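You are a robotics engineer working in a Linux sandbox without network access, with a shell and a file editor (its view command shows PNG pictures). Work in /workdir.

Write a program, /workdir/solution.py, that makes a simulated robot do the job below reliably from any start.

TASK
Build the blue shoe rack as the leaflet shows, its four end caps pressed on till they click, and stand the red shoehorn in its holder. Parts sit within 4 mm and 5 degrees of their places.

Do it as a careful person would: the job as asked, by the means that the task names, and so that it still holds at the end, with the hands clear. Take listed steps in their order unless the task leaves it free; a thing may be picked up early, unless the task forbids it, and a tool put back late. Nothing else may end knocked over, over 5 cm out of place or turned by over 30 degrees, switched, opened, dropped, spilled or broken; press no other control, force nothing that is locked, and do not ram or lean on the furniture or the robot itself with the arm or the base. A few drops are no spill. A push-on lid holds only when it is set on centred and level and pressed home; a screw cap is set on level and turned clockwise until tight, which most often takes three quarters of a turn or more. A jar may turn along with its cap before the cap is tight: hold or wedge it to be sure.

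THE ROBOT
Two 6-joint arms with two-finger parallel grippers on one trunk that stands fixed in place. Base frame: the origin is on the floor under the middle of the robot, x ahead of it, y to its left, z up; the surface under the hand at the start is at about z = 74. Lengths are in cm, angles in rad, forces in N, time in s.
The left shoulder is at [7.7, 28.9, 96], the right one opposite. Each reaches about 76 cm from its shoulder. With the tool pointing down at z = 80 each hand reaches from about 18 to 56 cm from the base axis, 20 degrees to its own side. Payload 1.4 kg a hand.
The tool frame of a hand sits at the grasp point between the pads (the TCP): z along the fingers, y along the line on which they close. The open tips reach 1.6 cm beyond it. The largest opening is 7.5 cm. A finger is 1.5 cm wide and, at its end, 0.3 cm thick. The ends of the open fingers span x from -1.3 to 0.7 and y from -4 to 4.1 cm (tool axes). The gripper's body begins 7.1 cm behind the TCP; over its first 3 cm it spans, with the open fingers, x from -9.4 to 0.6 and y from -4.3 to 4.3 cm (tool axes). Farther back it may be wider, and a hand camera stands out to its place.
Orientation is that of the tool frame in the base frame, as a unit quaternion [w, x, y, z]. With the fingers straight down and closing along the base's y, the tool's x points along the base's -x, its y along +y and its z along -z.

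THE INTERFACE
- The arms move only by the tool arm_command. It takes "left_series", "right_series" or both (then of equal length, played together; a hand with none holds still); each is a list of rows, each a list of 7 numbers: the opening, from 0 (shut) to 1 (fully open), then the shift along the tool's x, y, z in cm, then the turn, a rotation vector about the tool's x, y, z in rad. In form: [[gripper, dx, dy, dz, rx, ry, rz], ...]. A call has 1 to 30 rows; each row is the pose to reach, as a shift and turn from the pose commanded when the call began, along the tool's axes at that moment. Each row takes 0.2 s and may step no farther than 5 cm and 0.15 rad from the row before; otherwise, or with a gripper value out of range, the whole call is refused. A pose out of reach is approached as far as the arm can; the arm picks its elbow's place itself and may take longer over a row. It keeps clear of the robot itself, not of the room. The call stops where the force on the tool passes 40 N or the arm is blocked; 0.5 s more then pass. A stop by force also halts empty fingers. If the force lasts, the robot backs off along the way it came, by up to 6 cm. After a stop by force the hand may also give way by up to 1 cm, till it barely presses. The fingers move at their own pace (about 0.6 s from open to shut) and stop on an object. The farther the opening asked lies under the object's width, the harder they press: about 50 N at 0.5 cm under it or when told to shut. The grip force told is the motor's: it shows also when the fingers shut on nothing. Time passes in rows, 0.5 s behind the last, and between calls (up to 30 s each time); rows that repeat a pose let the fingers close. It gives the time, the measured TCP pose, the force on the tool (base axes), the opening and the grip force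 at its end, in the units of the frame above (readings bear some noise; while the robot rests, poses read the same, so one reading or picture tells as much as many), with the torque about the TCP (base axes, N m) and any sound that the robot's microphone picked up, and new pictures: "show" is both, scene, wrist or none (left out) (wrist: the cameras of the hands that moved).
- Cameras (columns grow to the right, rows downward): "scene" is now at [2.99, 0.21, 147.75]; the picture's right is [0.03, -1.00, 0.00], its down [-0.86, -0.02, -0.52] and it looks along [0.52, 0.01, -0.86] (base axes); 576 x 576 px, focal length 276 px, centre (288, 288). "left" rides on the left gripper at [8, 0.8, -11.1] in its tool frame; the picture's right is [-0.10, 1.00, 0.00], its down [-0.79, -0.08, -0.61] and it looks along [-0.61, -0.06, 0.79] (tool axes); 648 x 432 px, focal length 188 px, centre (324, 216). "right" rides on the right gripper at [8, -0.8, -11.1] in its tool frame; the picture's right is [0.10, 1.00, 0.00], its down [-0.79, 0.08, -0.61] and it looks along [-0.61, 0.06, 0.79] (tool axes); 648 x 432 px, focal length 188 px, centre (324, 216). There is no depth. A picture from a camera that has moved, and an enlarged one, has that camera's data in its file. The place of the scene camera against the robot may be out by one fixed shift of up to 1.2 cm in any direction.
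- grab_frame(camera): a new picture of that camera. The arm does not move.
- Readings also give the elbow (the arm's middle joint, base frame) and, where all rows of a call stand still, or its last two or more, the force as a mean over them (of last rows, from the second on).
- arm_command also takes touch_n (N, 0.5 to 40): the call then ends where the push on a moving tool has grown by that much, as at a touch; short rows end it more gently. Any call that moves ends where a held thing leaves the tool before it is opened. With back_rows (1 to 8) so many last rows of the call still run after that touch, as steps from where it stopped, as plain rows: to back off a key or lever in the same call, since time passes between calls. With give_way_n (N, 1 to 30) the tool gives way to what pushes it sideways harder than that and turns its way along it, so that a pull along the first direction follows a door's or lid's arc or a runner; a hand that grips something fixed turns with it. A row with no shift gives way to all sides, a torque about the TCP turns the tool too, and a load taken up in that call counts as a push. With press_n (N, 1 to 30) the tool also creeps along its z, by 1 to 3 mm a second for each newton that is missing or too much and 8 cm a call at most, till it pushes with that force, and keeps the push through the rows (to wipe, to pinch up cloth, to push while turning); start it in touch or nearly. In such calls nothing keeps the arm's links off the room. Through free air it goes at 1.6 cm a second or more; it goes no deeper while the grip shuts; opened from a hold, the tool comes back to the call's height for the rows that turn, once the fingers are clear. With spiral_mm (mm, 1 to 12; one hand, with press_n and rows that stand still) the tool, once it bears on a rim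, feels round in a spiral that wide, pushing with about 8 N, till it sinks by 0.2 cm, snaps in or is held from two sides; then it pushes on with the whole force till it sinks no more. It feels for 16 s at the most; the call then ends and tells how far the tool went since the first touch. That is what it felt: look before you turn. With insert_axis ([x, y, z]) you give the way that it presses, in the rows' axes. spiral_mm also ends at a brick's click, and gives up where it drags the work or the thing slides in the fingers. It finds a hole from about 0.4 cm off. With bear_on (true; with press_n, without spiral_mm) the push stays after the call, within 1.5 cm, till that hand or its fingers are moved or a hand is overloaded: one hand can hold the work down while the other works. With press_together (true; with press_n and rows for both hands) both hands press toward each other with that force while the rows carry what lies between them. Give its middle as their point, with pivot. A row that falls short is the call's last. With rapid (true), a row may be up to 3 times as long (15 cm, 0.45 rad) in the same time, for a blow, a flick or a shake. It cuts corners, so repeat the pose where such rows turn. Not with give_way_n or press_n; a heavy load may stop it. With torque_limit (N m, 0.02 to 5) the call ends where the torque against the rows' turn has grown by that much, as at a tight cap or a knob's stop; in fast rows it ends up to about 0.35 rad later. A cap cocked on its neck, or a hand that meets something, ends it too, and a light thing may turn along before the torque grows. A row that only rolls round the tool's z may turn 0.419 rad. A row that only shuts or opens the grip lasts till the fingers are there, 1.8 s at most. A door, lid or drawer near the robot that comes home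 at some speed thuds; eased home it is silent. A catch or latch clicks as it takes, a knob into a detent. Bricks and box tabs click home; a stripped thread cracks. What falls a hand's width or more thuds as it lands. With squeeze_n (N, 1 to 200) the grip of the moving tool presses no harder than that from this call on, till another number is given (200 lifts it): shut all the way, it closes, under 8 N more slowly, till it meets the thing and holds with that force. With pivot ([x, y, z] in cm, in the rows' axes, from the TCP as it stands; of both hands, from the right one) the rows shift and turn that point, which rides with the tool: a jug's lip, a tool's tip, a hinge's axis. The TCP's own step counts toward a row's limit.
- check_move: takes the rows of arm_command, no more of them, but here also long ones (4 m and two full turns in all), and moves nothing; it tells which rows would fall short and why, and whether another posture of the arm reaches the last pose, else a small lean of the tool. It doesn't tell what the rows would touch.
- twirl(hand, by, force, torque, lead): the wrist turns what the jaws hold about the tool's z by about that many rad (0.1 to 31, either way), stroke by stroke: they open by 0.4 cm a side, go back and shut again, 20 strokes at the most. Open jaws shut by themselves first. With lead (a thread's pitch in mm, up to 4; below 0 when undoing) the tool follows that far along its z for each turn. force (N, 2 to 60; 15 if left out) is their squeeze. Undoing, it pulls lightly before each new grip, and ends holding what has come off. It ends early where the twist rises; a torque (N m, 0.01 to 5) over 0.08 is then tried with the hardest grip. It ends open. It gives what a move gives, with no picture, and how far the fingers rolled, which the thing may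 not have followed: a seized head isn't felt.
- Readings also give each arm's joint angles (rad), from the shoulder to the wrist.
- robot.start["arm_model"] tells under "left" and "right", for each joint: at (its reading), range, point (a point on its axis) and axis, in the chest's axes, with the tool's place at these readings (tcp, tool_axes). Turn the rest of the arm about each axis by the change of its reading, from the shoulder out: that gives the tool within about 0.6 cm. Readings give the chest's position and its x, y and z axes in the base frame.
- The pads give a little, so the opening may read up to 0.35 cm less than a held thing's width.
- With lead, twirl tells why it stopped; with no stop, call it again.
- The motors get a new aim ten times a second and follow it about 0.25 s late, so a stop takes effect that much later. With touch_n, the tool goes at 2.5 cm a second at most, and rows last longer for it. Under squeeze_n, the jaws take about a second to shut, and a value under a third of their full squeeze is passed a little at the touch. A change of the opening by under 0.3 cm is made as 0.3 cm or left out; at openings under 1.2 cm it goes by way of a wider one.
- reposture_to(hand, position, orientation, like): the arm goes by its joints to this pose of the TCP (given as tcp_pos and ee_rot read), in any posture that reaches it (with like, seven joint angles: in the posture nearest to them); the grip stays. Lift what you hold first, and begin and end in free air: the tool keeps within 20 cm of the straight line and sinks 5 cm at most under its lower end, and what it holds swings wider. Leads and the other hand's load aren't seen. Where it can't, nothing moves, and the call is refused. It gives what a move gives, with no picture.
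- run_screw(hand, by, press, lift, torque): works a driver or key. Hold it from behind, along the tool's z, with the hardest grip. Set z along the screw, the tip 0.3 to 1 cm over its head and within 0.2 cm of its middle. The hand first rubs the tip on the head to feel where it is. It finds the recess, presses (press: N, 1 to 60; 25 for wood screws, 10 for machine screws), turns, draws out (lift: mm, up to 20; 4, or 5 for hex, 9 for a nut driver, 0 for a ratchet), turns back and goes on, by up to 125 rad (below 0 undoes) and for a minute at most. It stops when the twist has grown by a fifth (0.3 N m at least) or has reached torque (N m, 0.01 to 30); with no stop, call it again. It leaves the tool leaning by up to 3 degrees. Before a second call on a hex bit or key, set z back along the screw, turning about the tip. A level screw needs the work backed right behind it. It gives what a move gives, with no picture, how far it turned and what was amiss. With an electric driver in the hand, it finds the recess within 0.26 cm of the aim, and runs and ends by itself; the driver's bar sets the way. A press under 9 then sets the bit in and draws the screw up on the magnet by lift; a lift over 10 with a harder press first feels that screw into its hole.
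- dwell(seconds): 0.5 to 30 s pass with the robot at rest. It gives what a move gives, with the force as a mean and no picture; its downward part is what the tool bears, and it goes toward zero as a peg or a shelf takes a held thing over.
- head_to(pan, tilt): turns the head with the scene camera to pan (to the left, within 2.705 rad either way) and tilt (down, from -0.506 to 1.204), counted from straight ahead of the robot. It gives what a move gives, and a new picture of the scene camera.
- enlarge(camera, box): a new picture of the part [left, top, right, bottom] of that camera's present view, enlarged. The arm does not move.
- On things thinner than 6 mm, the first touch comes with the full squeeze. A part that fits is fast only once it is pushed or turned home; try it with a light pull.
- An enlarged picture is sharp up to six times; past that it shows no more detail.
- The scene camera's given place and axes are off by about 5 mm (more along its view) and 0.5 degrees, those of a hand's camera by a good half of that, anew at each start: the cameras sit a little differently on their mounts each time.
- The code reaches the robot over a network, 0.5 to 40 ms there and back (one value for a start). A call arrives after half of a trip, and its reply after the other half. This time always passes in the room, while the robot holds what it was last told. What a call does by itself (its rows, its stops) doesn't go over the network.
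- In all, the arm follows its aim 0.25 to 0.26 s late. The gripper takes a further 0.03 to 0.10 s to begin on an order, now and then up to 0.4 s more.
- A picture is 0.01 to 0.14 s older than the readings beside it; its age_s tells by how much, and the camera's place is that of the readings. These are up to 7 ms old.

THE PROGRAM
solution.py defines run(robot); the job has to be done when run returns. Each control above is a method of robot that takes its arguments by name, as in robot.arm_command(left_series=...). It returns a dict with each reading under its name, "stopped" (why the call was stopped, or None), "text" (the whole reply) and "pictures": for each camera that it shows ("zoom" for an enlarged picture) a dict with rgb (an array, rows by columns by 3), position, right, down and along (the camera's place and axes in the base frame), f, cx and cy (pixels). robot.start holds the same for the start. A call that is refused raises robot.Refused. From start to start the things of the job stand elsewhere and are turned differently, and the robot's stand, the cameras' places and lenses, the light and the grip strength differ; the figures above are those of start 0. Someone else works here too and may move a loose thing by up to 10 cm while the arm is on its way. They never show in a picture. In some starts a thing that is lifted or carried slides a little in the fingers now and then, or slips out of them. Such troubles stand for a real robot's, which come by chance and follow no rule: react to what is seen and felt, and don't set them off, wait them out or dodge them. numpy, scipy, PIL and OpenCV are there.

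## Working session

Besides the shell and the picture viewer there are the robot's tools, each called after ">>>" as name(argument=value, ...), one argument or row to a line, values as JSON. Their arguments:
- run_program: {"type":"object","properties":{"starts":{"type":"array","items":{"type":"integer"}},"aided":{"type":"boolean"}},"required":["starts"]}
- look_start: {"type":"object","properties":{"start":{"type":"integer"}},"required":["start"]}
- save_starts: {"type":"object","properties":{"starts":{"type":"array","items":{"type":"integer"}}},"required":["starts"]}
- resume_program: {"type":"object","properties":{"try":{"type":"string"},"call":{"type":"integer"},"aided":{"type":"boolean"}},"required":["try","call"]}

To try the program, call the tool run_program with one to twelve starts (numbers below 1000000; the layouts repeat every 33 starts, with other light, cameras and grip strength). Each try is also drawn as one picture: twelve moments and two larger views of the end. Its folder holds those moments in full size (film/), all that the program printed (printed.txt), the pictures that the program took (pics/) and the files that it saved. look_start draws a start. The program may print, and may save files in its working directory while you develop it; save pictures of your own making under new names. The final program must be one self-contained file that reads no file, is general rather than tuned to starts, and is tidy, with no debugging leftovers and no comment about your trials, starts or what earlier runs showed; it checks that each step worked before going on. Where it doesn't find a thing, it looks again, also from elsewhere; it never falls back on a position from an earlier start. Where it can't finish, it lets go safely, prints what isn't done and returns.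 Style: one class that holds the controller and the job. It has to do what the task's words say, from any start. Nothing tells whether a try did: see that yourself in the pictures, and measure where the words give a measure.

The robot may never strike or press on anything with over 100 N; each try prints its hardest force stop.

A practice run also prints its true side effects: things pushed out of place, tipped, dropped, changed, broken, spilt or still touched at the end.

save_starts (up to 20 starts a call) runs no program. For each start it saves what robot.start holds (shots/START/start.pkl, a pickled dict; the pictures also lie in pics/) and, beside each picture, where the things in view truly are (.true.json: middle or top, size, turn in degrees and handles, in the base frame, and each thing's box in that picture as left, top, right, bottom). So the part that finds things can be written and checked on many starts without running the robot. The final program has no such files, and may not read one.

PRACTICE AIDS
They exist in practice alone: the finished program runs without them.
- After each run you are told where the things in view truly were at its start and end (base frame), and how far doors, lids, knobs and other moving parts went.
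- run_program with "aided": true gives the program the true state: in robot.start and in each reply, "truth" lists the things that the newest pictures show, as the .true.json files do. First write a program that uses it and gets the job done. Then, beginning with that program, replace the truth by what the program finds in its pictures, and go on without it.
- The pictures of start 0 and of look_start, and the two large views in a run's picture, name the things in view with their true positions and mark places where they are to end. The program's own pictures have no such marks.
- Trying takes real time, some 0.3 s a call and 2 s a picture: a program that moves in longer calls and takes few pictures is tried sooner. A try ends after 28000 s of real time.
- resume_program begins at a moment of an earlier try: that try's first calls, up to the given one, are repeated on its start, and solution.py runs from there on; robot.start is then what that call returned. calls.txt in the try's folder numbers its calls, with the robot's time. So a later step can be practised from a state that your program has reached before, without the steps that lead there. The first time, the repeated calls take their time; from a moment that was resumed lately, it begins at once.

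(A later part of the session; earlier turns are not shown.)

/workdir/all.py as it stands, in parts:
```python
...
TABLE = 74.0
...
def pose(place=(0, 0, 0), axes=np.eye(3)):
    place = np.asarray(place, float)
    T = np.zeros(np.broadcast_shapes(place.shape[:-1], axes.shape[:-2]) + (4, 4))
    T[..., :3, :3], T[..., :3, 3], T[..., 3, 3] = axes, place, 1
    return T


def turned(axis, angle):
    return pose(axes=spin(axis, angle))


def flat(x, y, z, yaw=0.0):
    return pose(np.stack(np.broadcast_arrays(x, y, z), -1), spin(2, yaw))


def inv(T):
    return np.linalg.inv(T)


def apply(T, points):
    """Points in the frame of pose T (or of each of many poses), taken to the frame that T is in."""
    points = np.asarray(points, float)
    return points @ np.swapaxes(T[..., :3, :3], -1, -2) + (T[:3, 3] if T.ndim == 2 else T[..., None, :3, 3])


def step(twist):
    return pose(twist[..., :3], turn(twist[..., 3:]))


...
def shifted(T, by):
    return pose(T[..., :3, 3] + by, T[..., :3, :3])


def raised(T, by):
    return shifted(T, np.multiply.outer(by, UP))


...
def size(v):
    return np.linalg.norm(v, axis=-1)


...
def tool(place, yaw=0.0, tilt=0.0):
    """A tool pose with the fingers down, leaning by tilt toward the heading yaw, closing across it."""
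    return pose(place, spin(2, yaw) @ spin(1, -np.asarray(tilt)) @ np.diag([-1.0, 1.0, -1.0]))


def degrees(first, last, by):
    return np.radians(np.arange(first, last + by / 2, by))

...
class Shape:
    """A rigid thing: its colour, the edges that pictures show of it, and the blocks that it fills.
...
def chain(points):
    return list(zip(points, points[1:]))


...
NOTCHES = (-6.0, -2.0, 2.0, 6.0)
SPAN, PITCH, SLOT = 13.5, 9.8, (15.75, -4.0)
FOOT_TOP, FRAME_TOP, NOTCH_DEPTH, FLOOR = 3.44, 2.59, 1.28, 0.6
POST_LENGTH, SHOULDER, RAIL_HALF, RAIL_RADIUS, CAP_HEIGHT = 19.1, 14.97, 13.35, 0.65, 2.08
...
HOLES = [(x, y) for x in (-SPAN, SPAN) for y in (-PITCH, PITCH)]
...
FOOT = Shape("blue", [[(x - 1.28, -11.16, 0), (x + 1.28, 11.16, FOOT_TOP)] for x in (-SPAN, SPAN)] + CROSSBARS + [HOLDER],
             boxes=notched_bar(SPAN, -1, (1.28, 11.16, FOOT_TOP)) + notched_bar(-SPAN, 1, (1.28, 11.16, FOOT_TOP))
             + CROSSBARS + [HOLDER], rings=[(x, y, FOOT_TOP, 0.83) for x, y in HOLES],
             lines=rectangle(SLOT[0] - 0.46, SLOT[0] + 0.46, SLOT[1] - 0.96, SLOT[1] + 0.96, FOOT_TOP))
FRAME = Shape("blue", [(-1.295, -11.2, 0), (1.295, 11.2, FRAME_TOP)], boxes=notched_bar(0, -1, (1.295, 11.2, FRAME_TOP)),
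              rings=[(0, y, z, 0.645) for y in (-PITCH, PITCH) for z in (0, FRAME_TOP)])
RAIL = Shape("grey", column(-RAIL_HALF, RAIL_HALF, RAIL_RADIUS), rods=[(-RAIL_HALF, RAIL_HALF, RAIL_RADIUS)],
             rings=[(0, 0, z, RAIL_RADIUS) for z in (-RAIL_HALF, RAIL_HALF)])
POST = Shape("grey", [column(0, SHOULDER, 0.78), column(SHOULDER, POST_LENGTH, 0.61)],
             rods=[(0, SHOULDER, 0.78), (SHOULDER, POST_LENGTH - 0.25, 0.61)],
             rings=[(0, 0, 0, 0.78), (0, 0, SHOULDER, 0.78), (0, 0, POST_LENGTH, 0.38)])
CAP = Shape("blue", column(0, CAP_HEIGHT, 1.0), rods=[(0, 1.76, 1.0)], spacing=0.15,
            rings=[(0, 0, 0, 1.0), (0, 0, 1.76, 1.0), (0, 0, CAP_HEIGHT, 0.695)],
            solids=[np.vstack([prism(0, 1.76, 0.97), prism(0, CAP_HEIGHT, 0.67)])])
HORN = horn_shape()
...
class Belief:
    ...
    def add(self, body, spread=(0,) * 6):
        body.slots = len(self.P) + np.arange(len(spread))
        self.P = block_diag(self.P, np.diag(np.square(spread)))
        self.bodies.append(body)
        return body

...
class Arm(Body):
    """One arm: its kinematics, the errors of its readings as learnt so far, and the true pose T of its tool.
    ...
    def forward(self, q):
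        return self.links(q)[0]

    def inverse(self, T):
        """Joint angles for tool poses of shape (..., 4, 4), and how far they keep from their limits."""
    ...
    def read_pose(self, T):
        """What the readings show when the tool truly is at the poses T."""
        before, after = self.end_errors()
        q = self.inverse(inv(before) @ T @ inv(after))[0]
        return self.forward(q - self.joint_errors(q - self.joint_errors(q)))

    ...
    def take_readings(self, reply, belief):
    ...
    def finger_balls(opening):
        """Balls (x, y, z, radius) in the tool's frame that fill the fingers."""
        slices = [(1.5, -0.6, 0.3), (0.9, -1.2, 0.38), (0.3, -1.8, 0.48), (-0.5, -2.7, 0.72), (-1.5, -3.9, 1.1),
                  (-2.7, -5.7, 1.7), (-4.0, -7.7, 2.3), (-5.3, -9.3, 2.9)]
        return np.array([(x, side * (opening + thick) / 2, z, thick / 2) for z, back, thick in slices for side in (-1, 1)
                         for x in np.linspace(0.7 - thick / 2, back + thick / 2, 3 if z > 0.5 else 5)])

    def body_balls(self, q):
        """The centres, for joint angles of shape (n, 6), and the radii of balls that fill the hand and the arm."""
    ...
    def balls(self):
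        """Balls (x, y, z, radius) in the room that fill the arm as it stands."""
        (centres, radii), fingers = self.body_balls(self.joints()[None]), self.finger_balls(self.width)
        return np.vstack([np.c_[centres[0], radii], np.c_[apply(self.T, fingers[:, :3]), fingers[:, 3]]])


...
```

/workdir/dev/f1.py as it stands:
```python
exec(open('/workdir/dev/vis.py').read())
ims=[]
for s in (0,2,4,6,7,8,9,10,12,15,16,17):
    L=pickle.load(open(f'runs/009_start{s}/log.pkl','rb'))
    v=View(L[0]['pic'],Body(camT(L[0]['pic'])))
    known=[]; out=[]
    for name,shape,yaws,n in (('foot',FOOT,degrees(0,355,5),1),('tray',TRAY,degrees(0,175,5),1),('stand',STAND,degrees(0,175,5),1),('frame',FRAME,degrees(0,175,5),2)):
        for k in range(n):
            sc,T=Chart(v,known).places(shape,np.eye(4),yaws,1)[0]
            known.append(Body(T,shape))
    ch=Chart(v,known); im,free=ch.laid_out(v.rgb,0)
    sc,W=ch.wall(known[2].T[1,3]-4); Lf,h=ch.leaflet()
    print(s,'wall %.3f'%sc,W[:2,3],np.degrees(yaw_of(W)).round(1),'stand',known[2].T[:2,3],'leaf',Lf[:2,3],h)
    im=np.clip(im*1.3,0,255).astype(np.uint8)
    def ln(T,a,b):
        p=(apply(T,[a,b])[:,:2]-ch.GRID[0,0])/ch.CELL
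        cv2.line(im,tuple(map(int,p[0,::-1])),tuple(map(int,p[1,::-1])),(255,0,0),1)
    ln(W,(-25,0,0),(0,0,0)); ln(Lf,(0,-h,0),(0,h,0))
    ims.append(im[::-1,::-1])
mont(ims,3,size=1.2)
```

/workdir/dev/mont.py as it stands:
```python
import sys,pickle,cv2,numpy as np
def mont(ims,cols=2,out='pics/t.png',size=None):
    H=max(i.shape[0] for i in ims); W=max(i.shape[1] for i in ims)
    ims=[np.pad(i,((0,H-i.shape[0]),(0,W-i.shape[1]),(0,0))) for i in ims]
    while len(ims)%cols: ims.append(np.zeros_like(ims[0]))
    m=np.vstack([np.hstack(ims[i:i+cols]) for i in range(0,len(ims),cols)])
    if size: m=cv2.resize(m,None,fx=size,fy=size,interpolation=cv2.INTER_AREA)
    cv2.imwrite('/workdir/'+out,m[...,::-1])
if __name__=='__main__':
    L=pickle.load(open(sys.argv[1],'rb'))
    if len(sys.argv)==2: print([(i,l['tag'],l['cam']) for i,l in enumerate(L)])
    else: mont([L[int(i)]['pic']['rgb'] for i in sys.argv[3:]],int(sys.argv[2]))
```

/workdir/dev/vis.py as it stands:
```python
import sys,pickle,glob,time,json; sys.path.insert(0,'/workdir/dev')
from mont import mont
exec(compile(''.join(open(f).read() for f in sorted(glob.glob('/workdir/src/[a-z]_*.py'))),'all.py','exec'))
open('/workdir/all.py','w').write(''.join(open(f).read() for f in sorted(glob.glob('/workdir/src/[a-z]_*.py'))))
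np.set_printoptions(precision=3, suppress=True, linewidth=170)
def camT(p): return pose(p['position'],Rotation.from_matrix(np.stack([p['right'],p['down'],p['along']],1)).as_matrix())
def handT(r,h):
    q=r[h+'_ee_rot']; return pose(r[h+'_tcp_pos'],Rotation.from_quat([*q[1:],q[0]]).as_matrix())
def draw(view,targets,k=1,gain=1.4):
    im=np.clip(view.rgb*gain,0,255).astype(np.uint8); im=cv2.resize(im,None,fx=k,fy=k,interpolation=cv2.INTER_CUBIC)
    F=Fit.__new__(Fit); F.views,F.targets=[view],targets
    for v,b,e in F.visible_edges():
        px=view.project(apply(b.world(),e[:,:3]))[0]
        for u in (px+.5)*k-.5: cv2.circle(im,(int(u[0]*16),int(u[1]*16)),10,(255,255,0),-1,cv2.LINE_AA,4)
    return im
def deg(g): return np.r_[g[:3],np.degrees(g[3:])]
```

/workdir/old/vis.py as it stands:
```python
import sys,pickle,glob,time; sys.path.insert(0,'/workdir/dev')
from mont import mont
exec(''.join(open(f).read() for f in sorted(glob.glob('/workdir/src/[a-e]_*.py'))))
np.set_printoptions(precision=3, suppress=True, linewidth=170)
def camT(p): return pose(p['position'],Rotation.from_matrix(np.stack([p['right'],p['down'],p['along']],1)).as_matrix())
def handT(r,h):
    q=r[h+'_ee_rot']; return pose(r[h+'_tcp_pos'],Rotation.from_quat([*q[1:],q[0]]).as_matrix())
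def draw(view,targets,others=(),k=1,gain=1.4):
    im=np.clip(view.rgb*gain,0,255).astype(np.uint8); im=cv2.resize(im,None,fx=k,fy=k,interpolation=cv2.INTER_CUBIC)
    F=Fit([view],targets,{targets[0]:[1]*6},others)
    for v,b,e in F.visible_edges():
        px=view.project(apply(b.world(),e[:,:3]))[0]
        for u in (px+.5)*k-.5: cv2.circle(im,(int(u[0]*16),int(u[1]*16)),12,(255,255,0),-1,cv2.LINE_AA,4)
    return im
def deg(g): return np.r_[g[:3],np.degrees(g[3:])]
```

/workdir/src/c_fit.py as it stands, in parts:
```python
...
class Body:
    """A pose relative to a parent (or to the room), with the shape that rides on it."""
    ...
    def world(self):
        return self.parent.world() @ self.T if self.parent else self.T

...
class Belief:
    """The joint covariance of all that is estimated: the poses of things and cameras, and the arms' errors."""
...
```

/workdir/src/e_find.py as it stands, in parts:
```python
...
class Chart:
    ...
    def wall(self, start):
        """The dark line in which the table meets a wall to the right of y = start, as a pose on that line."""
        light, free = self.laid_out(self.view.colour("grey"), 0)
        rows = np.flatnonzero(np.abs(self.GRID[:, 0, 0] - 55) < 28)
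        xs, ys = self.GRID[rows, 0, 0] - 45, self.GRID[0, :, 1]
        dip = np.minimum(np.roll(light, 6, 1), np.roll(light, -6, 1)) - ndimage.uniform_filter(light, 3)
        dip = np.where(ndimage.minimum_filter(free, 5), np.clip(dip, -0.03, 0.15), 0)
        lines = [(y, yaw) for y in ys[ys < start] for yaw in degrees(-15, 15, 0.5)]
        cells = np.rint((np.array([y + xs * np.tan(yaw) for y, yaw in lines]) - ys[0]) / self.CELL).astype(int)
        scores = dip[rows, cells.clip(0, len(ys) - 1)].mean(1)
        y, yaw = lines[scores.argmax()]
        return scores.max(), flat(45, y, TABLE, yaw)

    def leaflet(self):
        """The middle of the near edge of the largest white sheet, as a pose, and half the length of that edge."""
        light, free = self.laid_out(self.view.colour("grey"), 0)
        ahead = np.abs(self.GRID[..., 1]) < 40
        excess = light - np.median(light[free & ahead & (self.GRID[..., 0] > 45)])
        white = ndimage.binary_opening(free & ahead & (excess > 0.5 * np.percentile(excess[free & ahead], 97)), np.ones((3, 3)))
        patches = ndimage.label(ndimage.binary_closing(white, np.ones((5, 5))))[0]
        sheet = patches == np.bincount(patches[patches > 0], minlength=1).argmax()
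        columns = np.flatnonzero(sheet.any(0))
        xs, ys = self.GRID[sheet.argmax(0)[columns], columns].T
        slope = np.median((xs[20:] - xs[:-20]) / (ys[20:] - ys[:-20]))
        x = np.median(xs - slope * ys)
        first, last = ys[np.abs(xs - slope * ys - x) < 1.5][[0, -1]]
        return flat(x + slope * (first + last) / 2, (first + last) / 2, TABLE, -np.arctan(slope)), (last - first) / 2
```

View /workdir/pics/t.png

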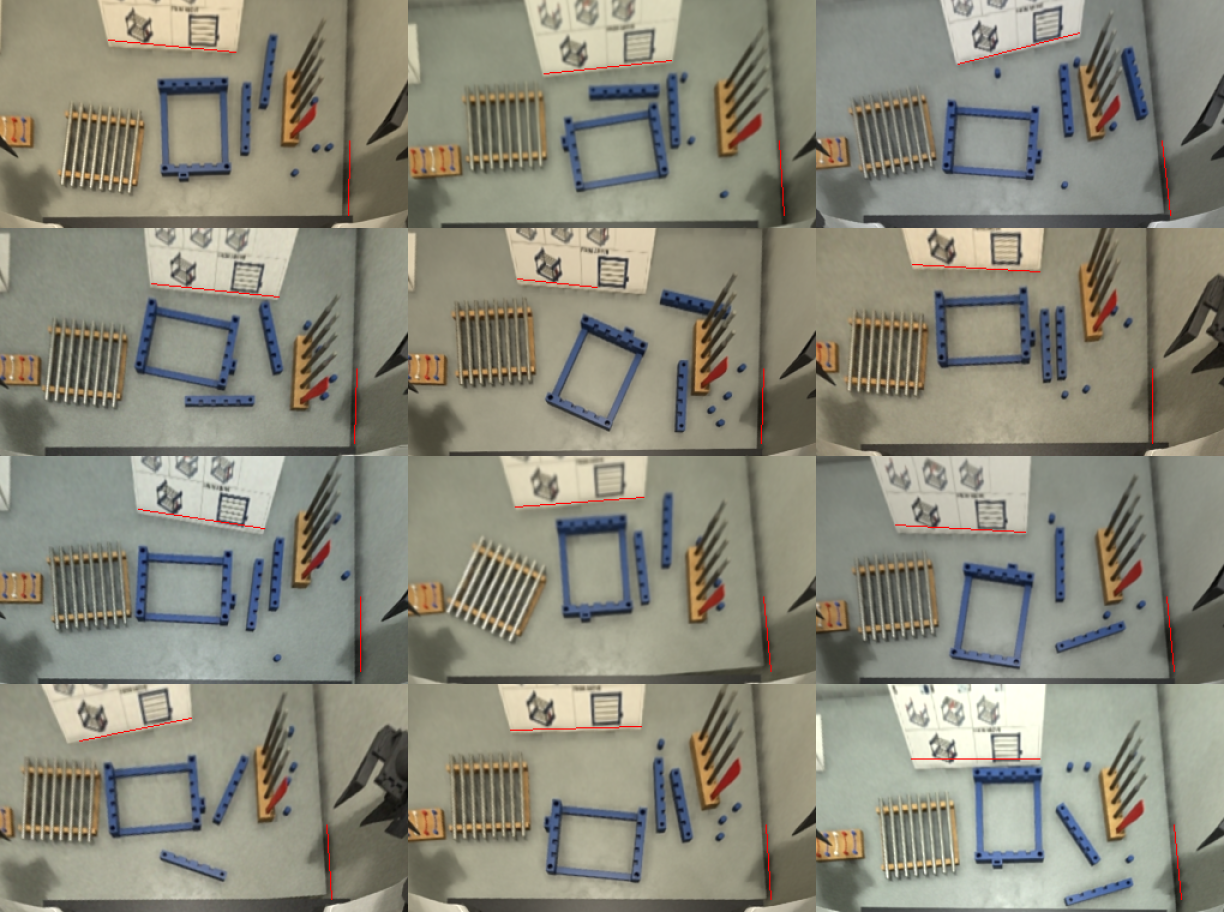

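```bash
cd /workdir && python3 - <<'EOF'
s=open('src/e_find.py').read()
s=s.replace("np.clip(dip, -0.03, 0.15), 0)","np.tanh(dip / 0.5), 0)")
s=s.replace('''        white = ndimage.binary_opening(free & ahead & (excess > 0.5 * np.percentile(excess[free & ahead], 97)), np.ones((3, 3)))
        patches = ndimage.label(ndimage.binary_closing(white, np.ones((5, 5))))[0]
''','''        white = ahead & (excess > 0.55 * np.percentile(excess[free & ahead], 97))
        patches = ndimage.label(ndimage.binary_opening(white, np.ones((2, 7))))[0]
''')
s=s.replace("x = np.median(xs - slope * ys)\n","x = np.percentile(xs - slope * ys, 30)\n").replace("- x) < 1.5]","- x) < 3]")
open('src/e_find.py','w').write(s)
EOF
python3 dev/f1.py
```

```text
0 wall 0.835 [ 45.  -49.6] -1.5 stand [ 54.4 -30.8] leaf [76.776 16.   ] 14.400000000000205
2 wall 0.707 [ 45. -58.] 4.0 stand [ 51.2 -39.6] leaf [68.52  7.6 ] 13.600000000000193
4 wall 0.820 [ 45.  -48.8] 6.0 stand [ 56.4 -25.6] leaf [73.8  6.8] 12.800000000000182
6 wall 0.841 [ 45.  -52.4] -2.0 stand [ 42.8 -34. ] leaf [71.46  2.4 ] 13.200000000000188
7 wall 0.843 [ 45. -52.] -1.5 stand [ 47.6 -31.6] leaf [73.64 16.4 ] 13.600000000000193
8 wall 0.848 [ 45.  -45.6] 0.5 stand [ 65.6 -25.2] leaf [78.4  6. ] 14.80000000000021
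9 wall 0.804 [ 45.  -53.6] 0.5 stand [ 59.2 -34.4] leaf [72.08  7.2 ] 13.200000000000188
10 wall 0.776 [ 45. -52.] 5.0 stand [ 48.  -29.6] leaf [75.74 17.2 ] 13.600000000000193
12 wall 0.812 [ 45.  -50.4] 5.0 stand [ 54.  -31.2] leaf [67.658 17.6  ] 22.000000000000313
15 wall 0.807 [ 45.  -42.4] 3.5 stand [ 57.2 -21.6] leaf [75.26 27.6 ] 12.00000000000017
16 wall 0.791 [ 45.  -52.8] 3.5 stand [ 61.6 -32.4] leaf [76.692 18.6  ] 13.800000000000196
17 wall 0.786 [ 45.  -52.8] 5.0 stand [ 50.8 -32.4] leaf [66.  12.4] 21.2000000000003
```

```bash
cd /workdir && python3 - <<'EOF'
s=open('src/e_find.py').read()
s=s.replace("ndimage.label(ndimage.binary_opening(white, np.ones((2, 7))))[0]","ndimage.label(ndimage.binary_closing(ndimage.binary_opening(white, np.ones((2, 5))), np.ones((5, 13))))[0]")
open('src/e_find.py','w').write(s)
EOF
python3 dev/f1.py | cut -d' ' -f1,3-
```

```text
0 0.835 [ 45.  -49.6] -1.5 stand [ 54.4 -30.8] leaf [76.06  8.4 ] 21.600000000000307
2 0.707 [ 45. -58.] 4.0 stand [ 51.2 -39.6] leaf [69.38 -0.6 ] 21.80000000000031
4 0.820 [ 45.  -48.8] 6.0 stand [ 56.4 -25.6] leaf [75.4 -1.4] 21.0000000000003
6 0.841 [ 45.  -52.4] -2.0 stand [ 42.8 -34. ] leaf [71.172 -5.8  ] 21.80000000000031
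7 0.843 [ 45. -52.] -1.5 stand [ 47.6 -31.6] leaf [72.816  8.2  ] 21.80000000000031
8 0.848 [ 45.  -45.6] 0.5 stand [ 65.6 -25.2] leaf [78.4 12.6] 21.400000000000304
9 0.804 [ 45.  -53.6] 0.5 stand [ 59.2 -34.4] leaf [70.742 -1.2  ] 21.600000000000307
10 0.776 [ 45. -52.] 5.0 stand [ 48.  -29.6] leaf [76.25  9.  ] 21.80000000000031
12 0.812 [ 45.  -50.4] 5.0 stand [ 54.  -31.2] leaf [67.478 17.6  ] 22.000000000000313
15 0.807 [ 45.  -42.4] 3.5 stand [ 57.2 -21.6] leaf [76.48 20.8 ] 18.800000000000267
16 0.791 [ 45.  -52.8] 3.5 stand [ 61.6 -32.4] leaf [76.8 10.2] 22.200000000000315
17 0.786 [ 45.  -52.8] 5.0 stand [ 50.8 -32.4] leaf [65.6 12.4] 21.2000000000003
```

```bash
cd /workdir && cat > src/e_plan.py <<'EOF'


# ---------------------------------------------------------------- grips and paths

def grip(place, heading, tilt, depth, lean=0.0):
    """The tool's pose in the frame of a part whose place lies depth in front of the tool's centre point."""
    return pose(place) @ turned(1, lean) @ tool((0, 0, 0), heading, tilt) @ pose((0, 0, -depth))


class Kind:
    """A kind of part and how it is handled.

    grips are tool poses in its frame, each with a cost, and turns are the poses in which it looks the same.
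    width is what the fingers close on, depth how far it sinks into its seat, rests how it can lie on the table.
    """

    def __init__(self, name, shape, width, opening, depth, grips, turns=np.eye(4)[None], rests=np.eye(4)[None]):
        self.name, self.shape, self.width, self.opening, self.depth = name, shape, width, opening, depth
        self.grips, self.costs = (np.array(column) for column in zip(*grips))
        self.turns, self.rests, self.round = turns, rests, len(turns) > 2


ACROSS, LYING, SPINS = (-np.pi / 2, np.pi / 2), turned(1, np.pi / 2), turned(2, degrees(0, 345, 15))
BASES = Kind("foot", FOOT, 2.59, 5.0, 0.0,
             [(grip((x, y, 2.0), heading, tilt, 0.5), abs(y) / 8) for x in (-SPAN, SPAN) for y in (-7.8, 0, 7.8)
              for heading in ACROSS for tilt in degrees(0, 40, 20)])
RAILS = Kind("rail", RAIL, 1.3, 2.7, NOTCH_DEPTH,
             [(grip((0, 0, z), 0, tilt, 0.6), abs(z) / 3) for z in (-3, 0, 3) for tilt in degrees(50, 130, 10)],
             np.concatenate([SPINS, turned(0, np.pi) @ SPINS]), raised(LYING, RAIL_RADIUS)[None])
POSTS = Kind("post", POST, 1.2, 3.0, FOOT_TOP - FLOOR,
             [(grip((0, 0, 17.1), 0, tilt, 0.3), 0) for tilt in degrees(10, 60, 10)], SPINS)
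FRAMES = Kind("side frame", FRAME, 2.59, 4.2, POST_LENGTH - SHOULDER,
              [(grip((0, y, 1.42), heading, tilt, 0.8 + 1.7 * abs(lean), lean), (y / 6) ** 2 + (6 + 8 * abs(lean)) * (lean != 0))
               for y in (-7.8, -4, 0, 4, 7.8) for heading in ACROSS for tilt in degrees(-20, 50, 10)
               for lean in np.radians([-25, -15, 0, 15, 25])])
CAPS = Kind("end cap", CAP, 2.0, 3.8, POST_LENGTH - SHOULDER - FRAME_TOP,
            [(grip((0, 0, 1.15), 0, tilt, 0.95), 0) for tilt in np.radians([0, 10, 20, 30, 38, 44, 50])], SPINS)
HORNS = Kind("shoehorn", HORN, 0.7, 2.6, FOOT_TOP - FLOOR,
             [(grip((0.1, 0, 13.9), heading, tilt, 0.9), 0) for heading in ACROSS for tilt in degrees(-30, 40, 10)])

SHELF = FLOOR + SHOULDER
SEATS = ([(RAILS, pose((0, y, FOOT_TOP - NOTCH_DEPTH + RAIL_RADIUS)) @ LYING) for y in NOTCHES],
         [(POSTS, pose((x, y, FLOOR))) for x, y in HOLES],
         [(FRAMES, flat(x, 0, SHELF, np.pi * (x < 0))) for x in (-SPAN, SPAN)],
         [(CAPS, pose((x, y, SHELF + FRAME_TOP))) for x, y in HOLES],
         [(RAILS, pose((0, y, SHELF + FRAME_TOP - NOTCH_DEPTH + RAIL_RADIUS)) @ LYING) for y in NOTCHES],
         [(HORNS, pose((*SLOT, FLOOR)))])
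BACK_OFF = pose((0, 0, -5.0))


class Room:
    """What an arm has to keep clear of: the table, the blocks of some bodies, and some balls."""
    FAR = 8.0
    rng = np.random.default_rng(0)

    def __init__(self, bodies, balls=()):
        self.blocks = [(body.world() @ pose(block.mean(0)), (block[1] - block[0]) / 2)
                       for body in bodies for block in body.shape.blocks]
        self.blocks += [(pose(ball[:3]), np.full(3, 0.9 * ball[3])) for ball in balls]

    def distance(self, points):
        """How far points are from the nearest block, up to FAR."""
        cloud = points.reshape(-1, 3).T.astype(np.float32, order="C")
        best = np.full(cloud.shape[1], self.FAR ** 2, np.float32)
        low, high = cloud.min(1, initial=1e3) - self.FAR, cloud.max(1, initial=-1e3) + self.FAR
        for T, half in self.blocks:
            extent = np.abs(T[:3, :3]) @ half
            if (T[:3, 3] + extent > low).all() and (T[:3, 3] - extent < high).all():
                back = inv(T).astype(np.float32)
                outside = np.abs(back[:3, :3] @ cloud + back[:3, 3:]) - half.astype(np.float32)[:, None]
                best = np.minimum(best, np.square(np.maximum(outside, 0)).sum(0))
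        return np.sqrt(best).reshape(points.shape[:-1])

    def gap_to(self, centres, radii):
        """The least gap between each set of balls and the table or a block."""
        return (np.minimum(self.distance(centres), centres[..., 2] - TABLE) - radii).min(-1)

    def clearance(self, arm, q, hand):
        """The least gap round the arm, with the balls hand in its tool's frame, for each set of joint angles."""
        return np.minimum(self.gap_to(*arm.body_balls(q)) - 0.5, self.gap_to(apply(arm.forward(q), hand[:, :3]), hand[:, 3]))

    def strain(self, arm, tools, opening):
        """A cost for each tool pose that grows near the joints' limits and near things, and is infinite at them."""
        costs = np.full(tools.shape[:-2], np.inf)
        near = (tools[..., 2, 2] < -0.3) & (arm.inverse(tools)[1] > -0.25)
        margin = arm.inverse(arm.read_pose(tools[near]))[1]
        near[near] = margin > 0.04
        fingers = arm.finger_balls(opening)
        slack = np.stack([(margin[margin > 0.04] - 0.04) / 0.3,
                          (self.gap_to(apply(tools[near], fingers[:, :3]), fingers[:, 3]) - 0.08) / 0.5,
                          (self.gap_to(*arm.body_balls(arm.inverse(tools[near])[0])) - 0.5) / 2.5])
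        costs[near] = np.where(slack.min(0) > 0, 3 * np.square(1 - slack.clip(0, 1)).sum(0), np.inf)
        return costs

    def station(self, arm, kind, tools, rise):
        """The cost of taking or leaving a part with each tool pose: open fingers back off, shut ones rise."""
        costs = self.strain(arm, tools, kind.opening)
        for legs, opening in ((tools @ BACK_OFF, kind.opening), (raised(tools, rise), kind.width), (tools, kind.width),
                              (tools @ pose(BACK_OFF[:3, 3] / 2), kind.opening), (raised(tools, rise / 2), kind.width)):
            alive = np.isfinite(costs)
            costs[alive] = np.maximum(costs[alive], self.strain(arm, legs[alive], opening))
        return costs + 3 * (1 + tools[..., 2, 2]) + 6 * tools[..., 2, 1] ** 2

    def stances(self, arm, kind, T, rise, wanted=slice(None)):
        """For each wanted grip on a part at T, the least cost over the part's turns and the tool's pose for it."""
        tools = T @ kind.turns[:, None] @ kind.grips
        costs = np.full(tools.shape[:2], np.inf)
        costs[:, wanted] = self.station(arm, kind, tools[:, wanted], rise)
        return costs.min(0), tools[costs.argmin(0), np.arange(len(kind.grips))]

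    def path(self, arm, start, goal, hand):
        """Joint angles between which straight moves lead from start to goal clear of everything, or None."""
        ends = np.array([start, goal])
        gaps = self.clearance(arm, ends, hand)

        def free(q):
            needed = (gaps - 0.2 + 0.12 * size((q[:, None] - ends) * arm.STRIDE)).min(1)
            return self.clearance(arm, q, hand) > np.minimum(needed, 2.2)

        def open_between(a, b):
            if (a, b) not in known:
                known[a, b] = known[b, a] = free(np.linspace(nodes[a], nodes[b], int(lengths[a, b] / 1.5))).all()
            return known[a, b]

        nodes, known = ends, {}
        trials = raised(arm.forward(ends)[:, None], np.array([3.0, 7, 12, 18, 25])).reshape(-1, 4, 4)
        for spread in (5, 9, 14, 20, 25):
            along = arm.forward(start + self.rng.uniform(-0.3, 1.3, (40, 1)).clip(0, 1) * (goal - start))
            along = along @ step(self.rng.normal(0, spread / 60, (40, 6)) * [0, 0, 0, 1, 1, 1])
            along = shifted(along, spread * self.rng.uniform((-1.5, -1, 0), (0.5, 1, 2), (40, 3)))
            q, margin = arm.inverse(np.concatenate([trials, along]))
            nodes, trials = np.vstack([nodes, q[(margin > 0.15) & free(q)]]), trials[:0]
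            lengths = size((nodes[:, None] - nodes) * arm.STRIDE) + 8
            for _ in range(80):
                for pair, passable in known.items():
                    lengths[pair] *= passable
                route = route_to(1, csgraph.dijkstra(csr_matrix(lengths), indices=0, return_predecessors=True)[1])
                if route[0] != 0:
                    break
                if all(open_between(*pair) for pair in chain(route)):
                    return nodes[route]
        return None


def route_to(node, predecessors):
    route = [node]
    while predecessors[route[0]] >= 0:
        route.insert(0, predecessors[route[0]])
    return route
EOF
cat > dev/p1.py <<'EOF'
exec(open('/workdir/dev/vis.py').read())
S=pickle.load(open('shots/0/start.pkl','rb'))
B=Belief(); arms=[B.add(Arm(s,S['arm_model'][s]),Arm.SPREAD) for s in('left','right')]
for a in arms: a.take_readings(S,B)
def ev(x,y,yaw):
    foot=Body(flat(x,y,TABLE,yaw),FOOT); built=[foot,Body(np.eye(4),Shape('grey',[(-20,-48,0),(16.5,48,90)],boxes=[(-20,-48,0),(16.5,48,90)]))]; out=[]
    for st in SEATS:
        cs=[]
        for kind,T in st:
            arm=arms[kind is not RAILS]
            Tw=foot.T@T
            if kind is HORNS: Tw=Tw@pose((0,0,1))@turned(1,.07)
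            w=np.abs(kind.grips[:,0,2])<.01 if kind is FRAMES else (np.arange(len(kind.grips))>=2 if kind is POSTS else slice(None))
            c,_=Room(built).stances(arm,kind,Tw,kind.depth+2,w)
            cs.append((c+kind.costs).min())
        built+=[Body(T,k.shape,foot) for k,T in st]; out.append(max(cs))
    return np.array(out)
t=time.time()
for x,y in ((38,-3),(42,-3),(38,-8),(38,3),(46,0)):
  for yaw in range(-180,180,30):
    print(x,y,yaw,ev(x,y,np.radians(yaw)).round(1))
print(time.time()-t)
EOF
python3 dev/p1.py | paste - - - | column -t -s$'\t'
```

```text
bash: column: command not found
```

```bash
cd /workdir && python3 dev/p1.py | tr -s ' ' | paste - - -
```

```text
38 -3 -180 [0. 0.7 1.9 2.4 0.4 inf]	38 -3 -150 [0.1 0.7 inf 2.1 0.5 inf]	38 -3 -120 [0. 0.7 inf 2.1 0.5 inf]
38 -3 -90 [0. 0.7 0.8 2.4 0.5 inf]	38 -3 -60 [0. 0.7 0.2 2.1 0.2 inf]	38 -3 -30 [0. 0.7 0.4 2.1 0.2 inf]
38 -3 0 [0. 0.7 1.9 2.4 0.4 inf]	38 -3 30 [0.1 0.7 inf 2.1 0.5 inf]	38 -3 60 [0. 0.7 inf 2.1 0.5 inf]
38 -3 90 [0. 0.7 0.8 2.4 0.5 inf]	38 -3 120 [0. 0.7 0.2 2.1 0.2 inf]	38 -3 150 [0. 0.7 0.4 2.1 0.2 inf]
42 -3 -180 [0.2 1.1 inf 2.6 0.7 inf]	42 -3 -150 [0.5 1.1 inf 2.4 0.6 inf]	42 -3 -120 [0.5 1.1 inf 2.4 1.4 inf]
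42 -3 -90 [0.2 1.1 1.2 2.6 0.7 inf]	42 -3 -60 [0.2 0.7 0.4 2.1 0.5 inf]	42 -3 -30 [0. 1.1 0.5 2.4 0.4 inf]
42 -3 0 [0.2 1.1 inf 2.6 0.7 inf]	42 -3 30 [0.5 1.1 inf 2.4 0.6 inf]	42 -3 60 [0.5 1.1 inf 2.4 1.4 inf]
42 -3 90 [0.2 1.1 1.2 2.6 0.7 inf]	42 -3 120 [0.2 0.7 0.4 2.1 0.5 inf]	42 -3 150 [0. 1.1 0.5 2.4 0.4 inf]
38 -8 -180 [0.4 0.7 1.5 2.1 0.9 inf]	38 -8 -150 [0.5 0.4 inf 1.7 1.9 inf]	38 -8 -120 [0.5 0.7 inf 2.1 1. inf]
38 -8 -90 [0.2 0.7 0.4 2.1 0.7 inf]	38 -8 -60 [0.2 0.4 0.2 1.7 0.5 inf]	38 -8 -30 [0.2 0.5 0.4 1.7 0.4 inf]
38 -8 0 [0.4 0.7 1.5 2.1 0.9 inf]	38 -8 30 [0.5 0.4 inf 1.7 1.9 inf]	38 -8 60 [0.5 0.7 inf 2.1 1. inf]
38 -8 90 [0.2 0.7 0.4 2.1 0.7 inf]	38 -8 120 [0.2 0.4 0.2 1.7 0.5 inf]	38 -8 150 [0.2 0.5 0.4 1.7 0.4 inf]
38 3 -180 [0. 1.1 2. 2.6 0.2 inf]	38 3 -150 [0. 1.1 inf 2.5 0.5 inf]	38 3 -120 [0. 1.1 inf 2.4 0.5 inf]
38 3 -90 [0. 1.1 3.2 2.6 0.5 inf]	38 3 -60 [0. 1.1 0.4 2.4 0.2 inf]	38 3 -30 [0. 1.1 0.4 2.4 0.2 inf]
38 3 0 [0. 1.1 2. 2.6 0.2 inf]	38 3 30 [0. 1.1 inf 2.5 0.5 inf]	38 3 60 [0. 1.1 inf 2.4 0.5 inf]
38 3 90 [0. 1.1 3.2 2.6 0.5 inf]	38 3 120 [0. 1.1 0.4 2.4 0.2 inf]	38 3 150 [0. 1.1 0.4 2.4 0.2 inf]
46 0 -180 [0.2 1.5 inf inf 0.8 inf]	46 0 -150 [0.5 1.5 inf 3.6 0.9 inf]	46 0 -120 [0.5 1.5 inf inf 1.9 inf]
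46 0 -90 [0.4 1.5 2.9 inf 0.9 inf]	46 0 -60 [0.2 1.1 0.7 2.6 0.5 inf]	46 0 -30 [0.2 1.5 1.5 3. 0.4 inf]
46 0 0 [0.2 1.5 inf inf 0.8 inf]	46 0 30 [0.5 1.5 inf 3.6 0.9 inf]	46 0 60 [0.5 1.5 inf inf 1.9 inf]
46 0 90 [0.4 1.5 2.9 inf 0.9 inf]	46 0 120 [0.2 1.1 0.7 2.6 0.5 inf]	46 0 150 [0.2 1.5 1.5 3. 0.4 inf]
14.471805334091187		
```

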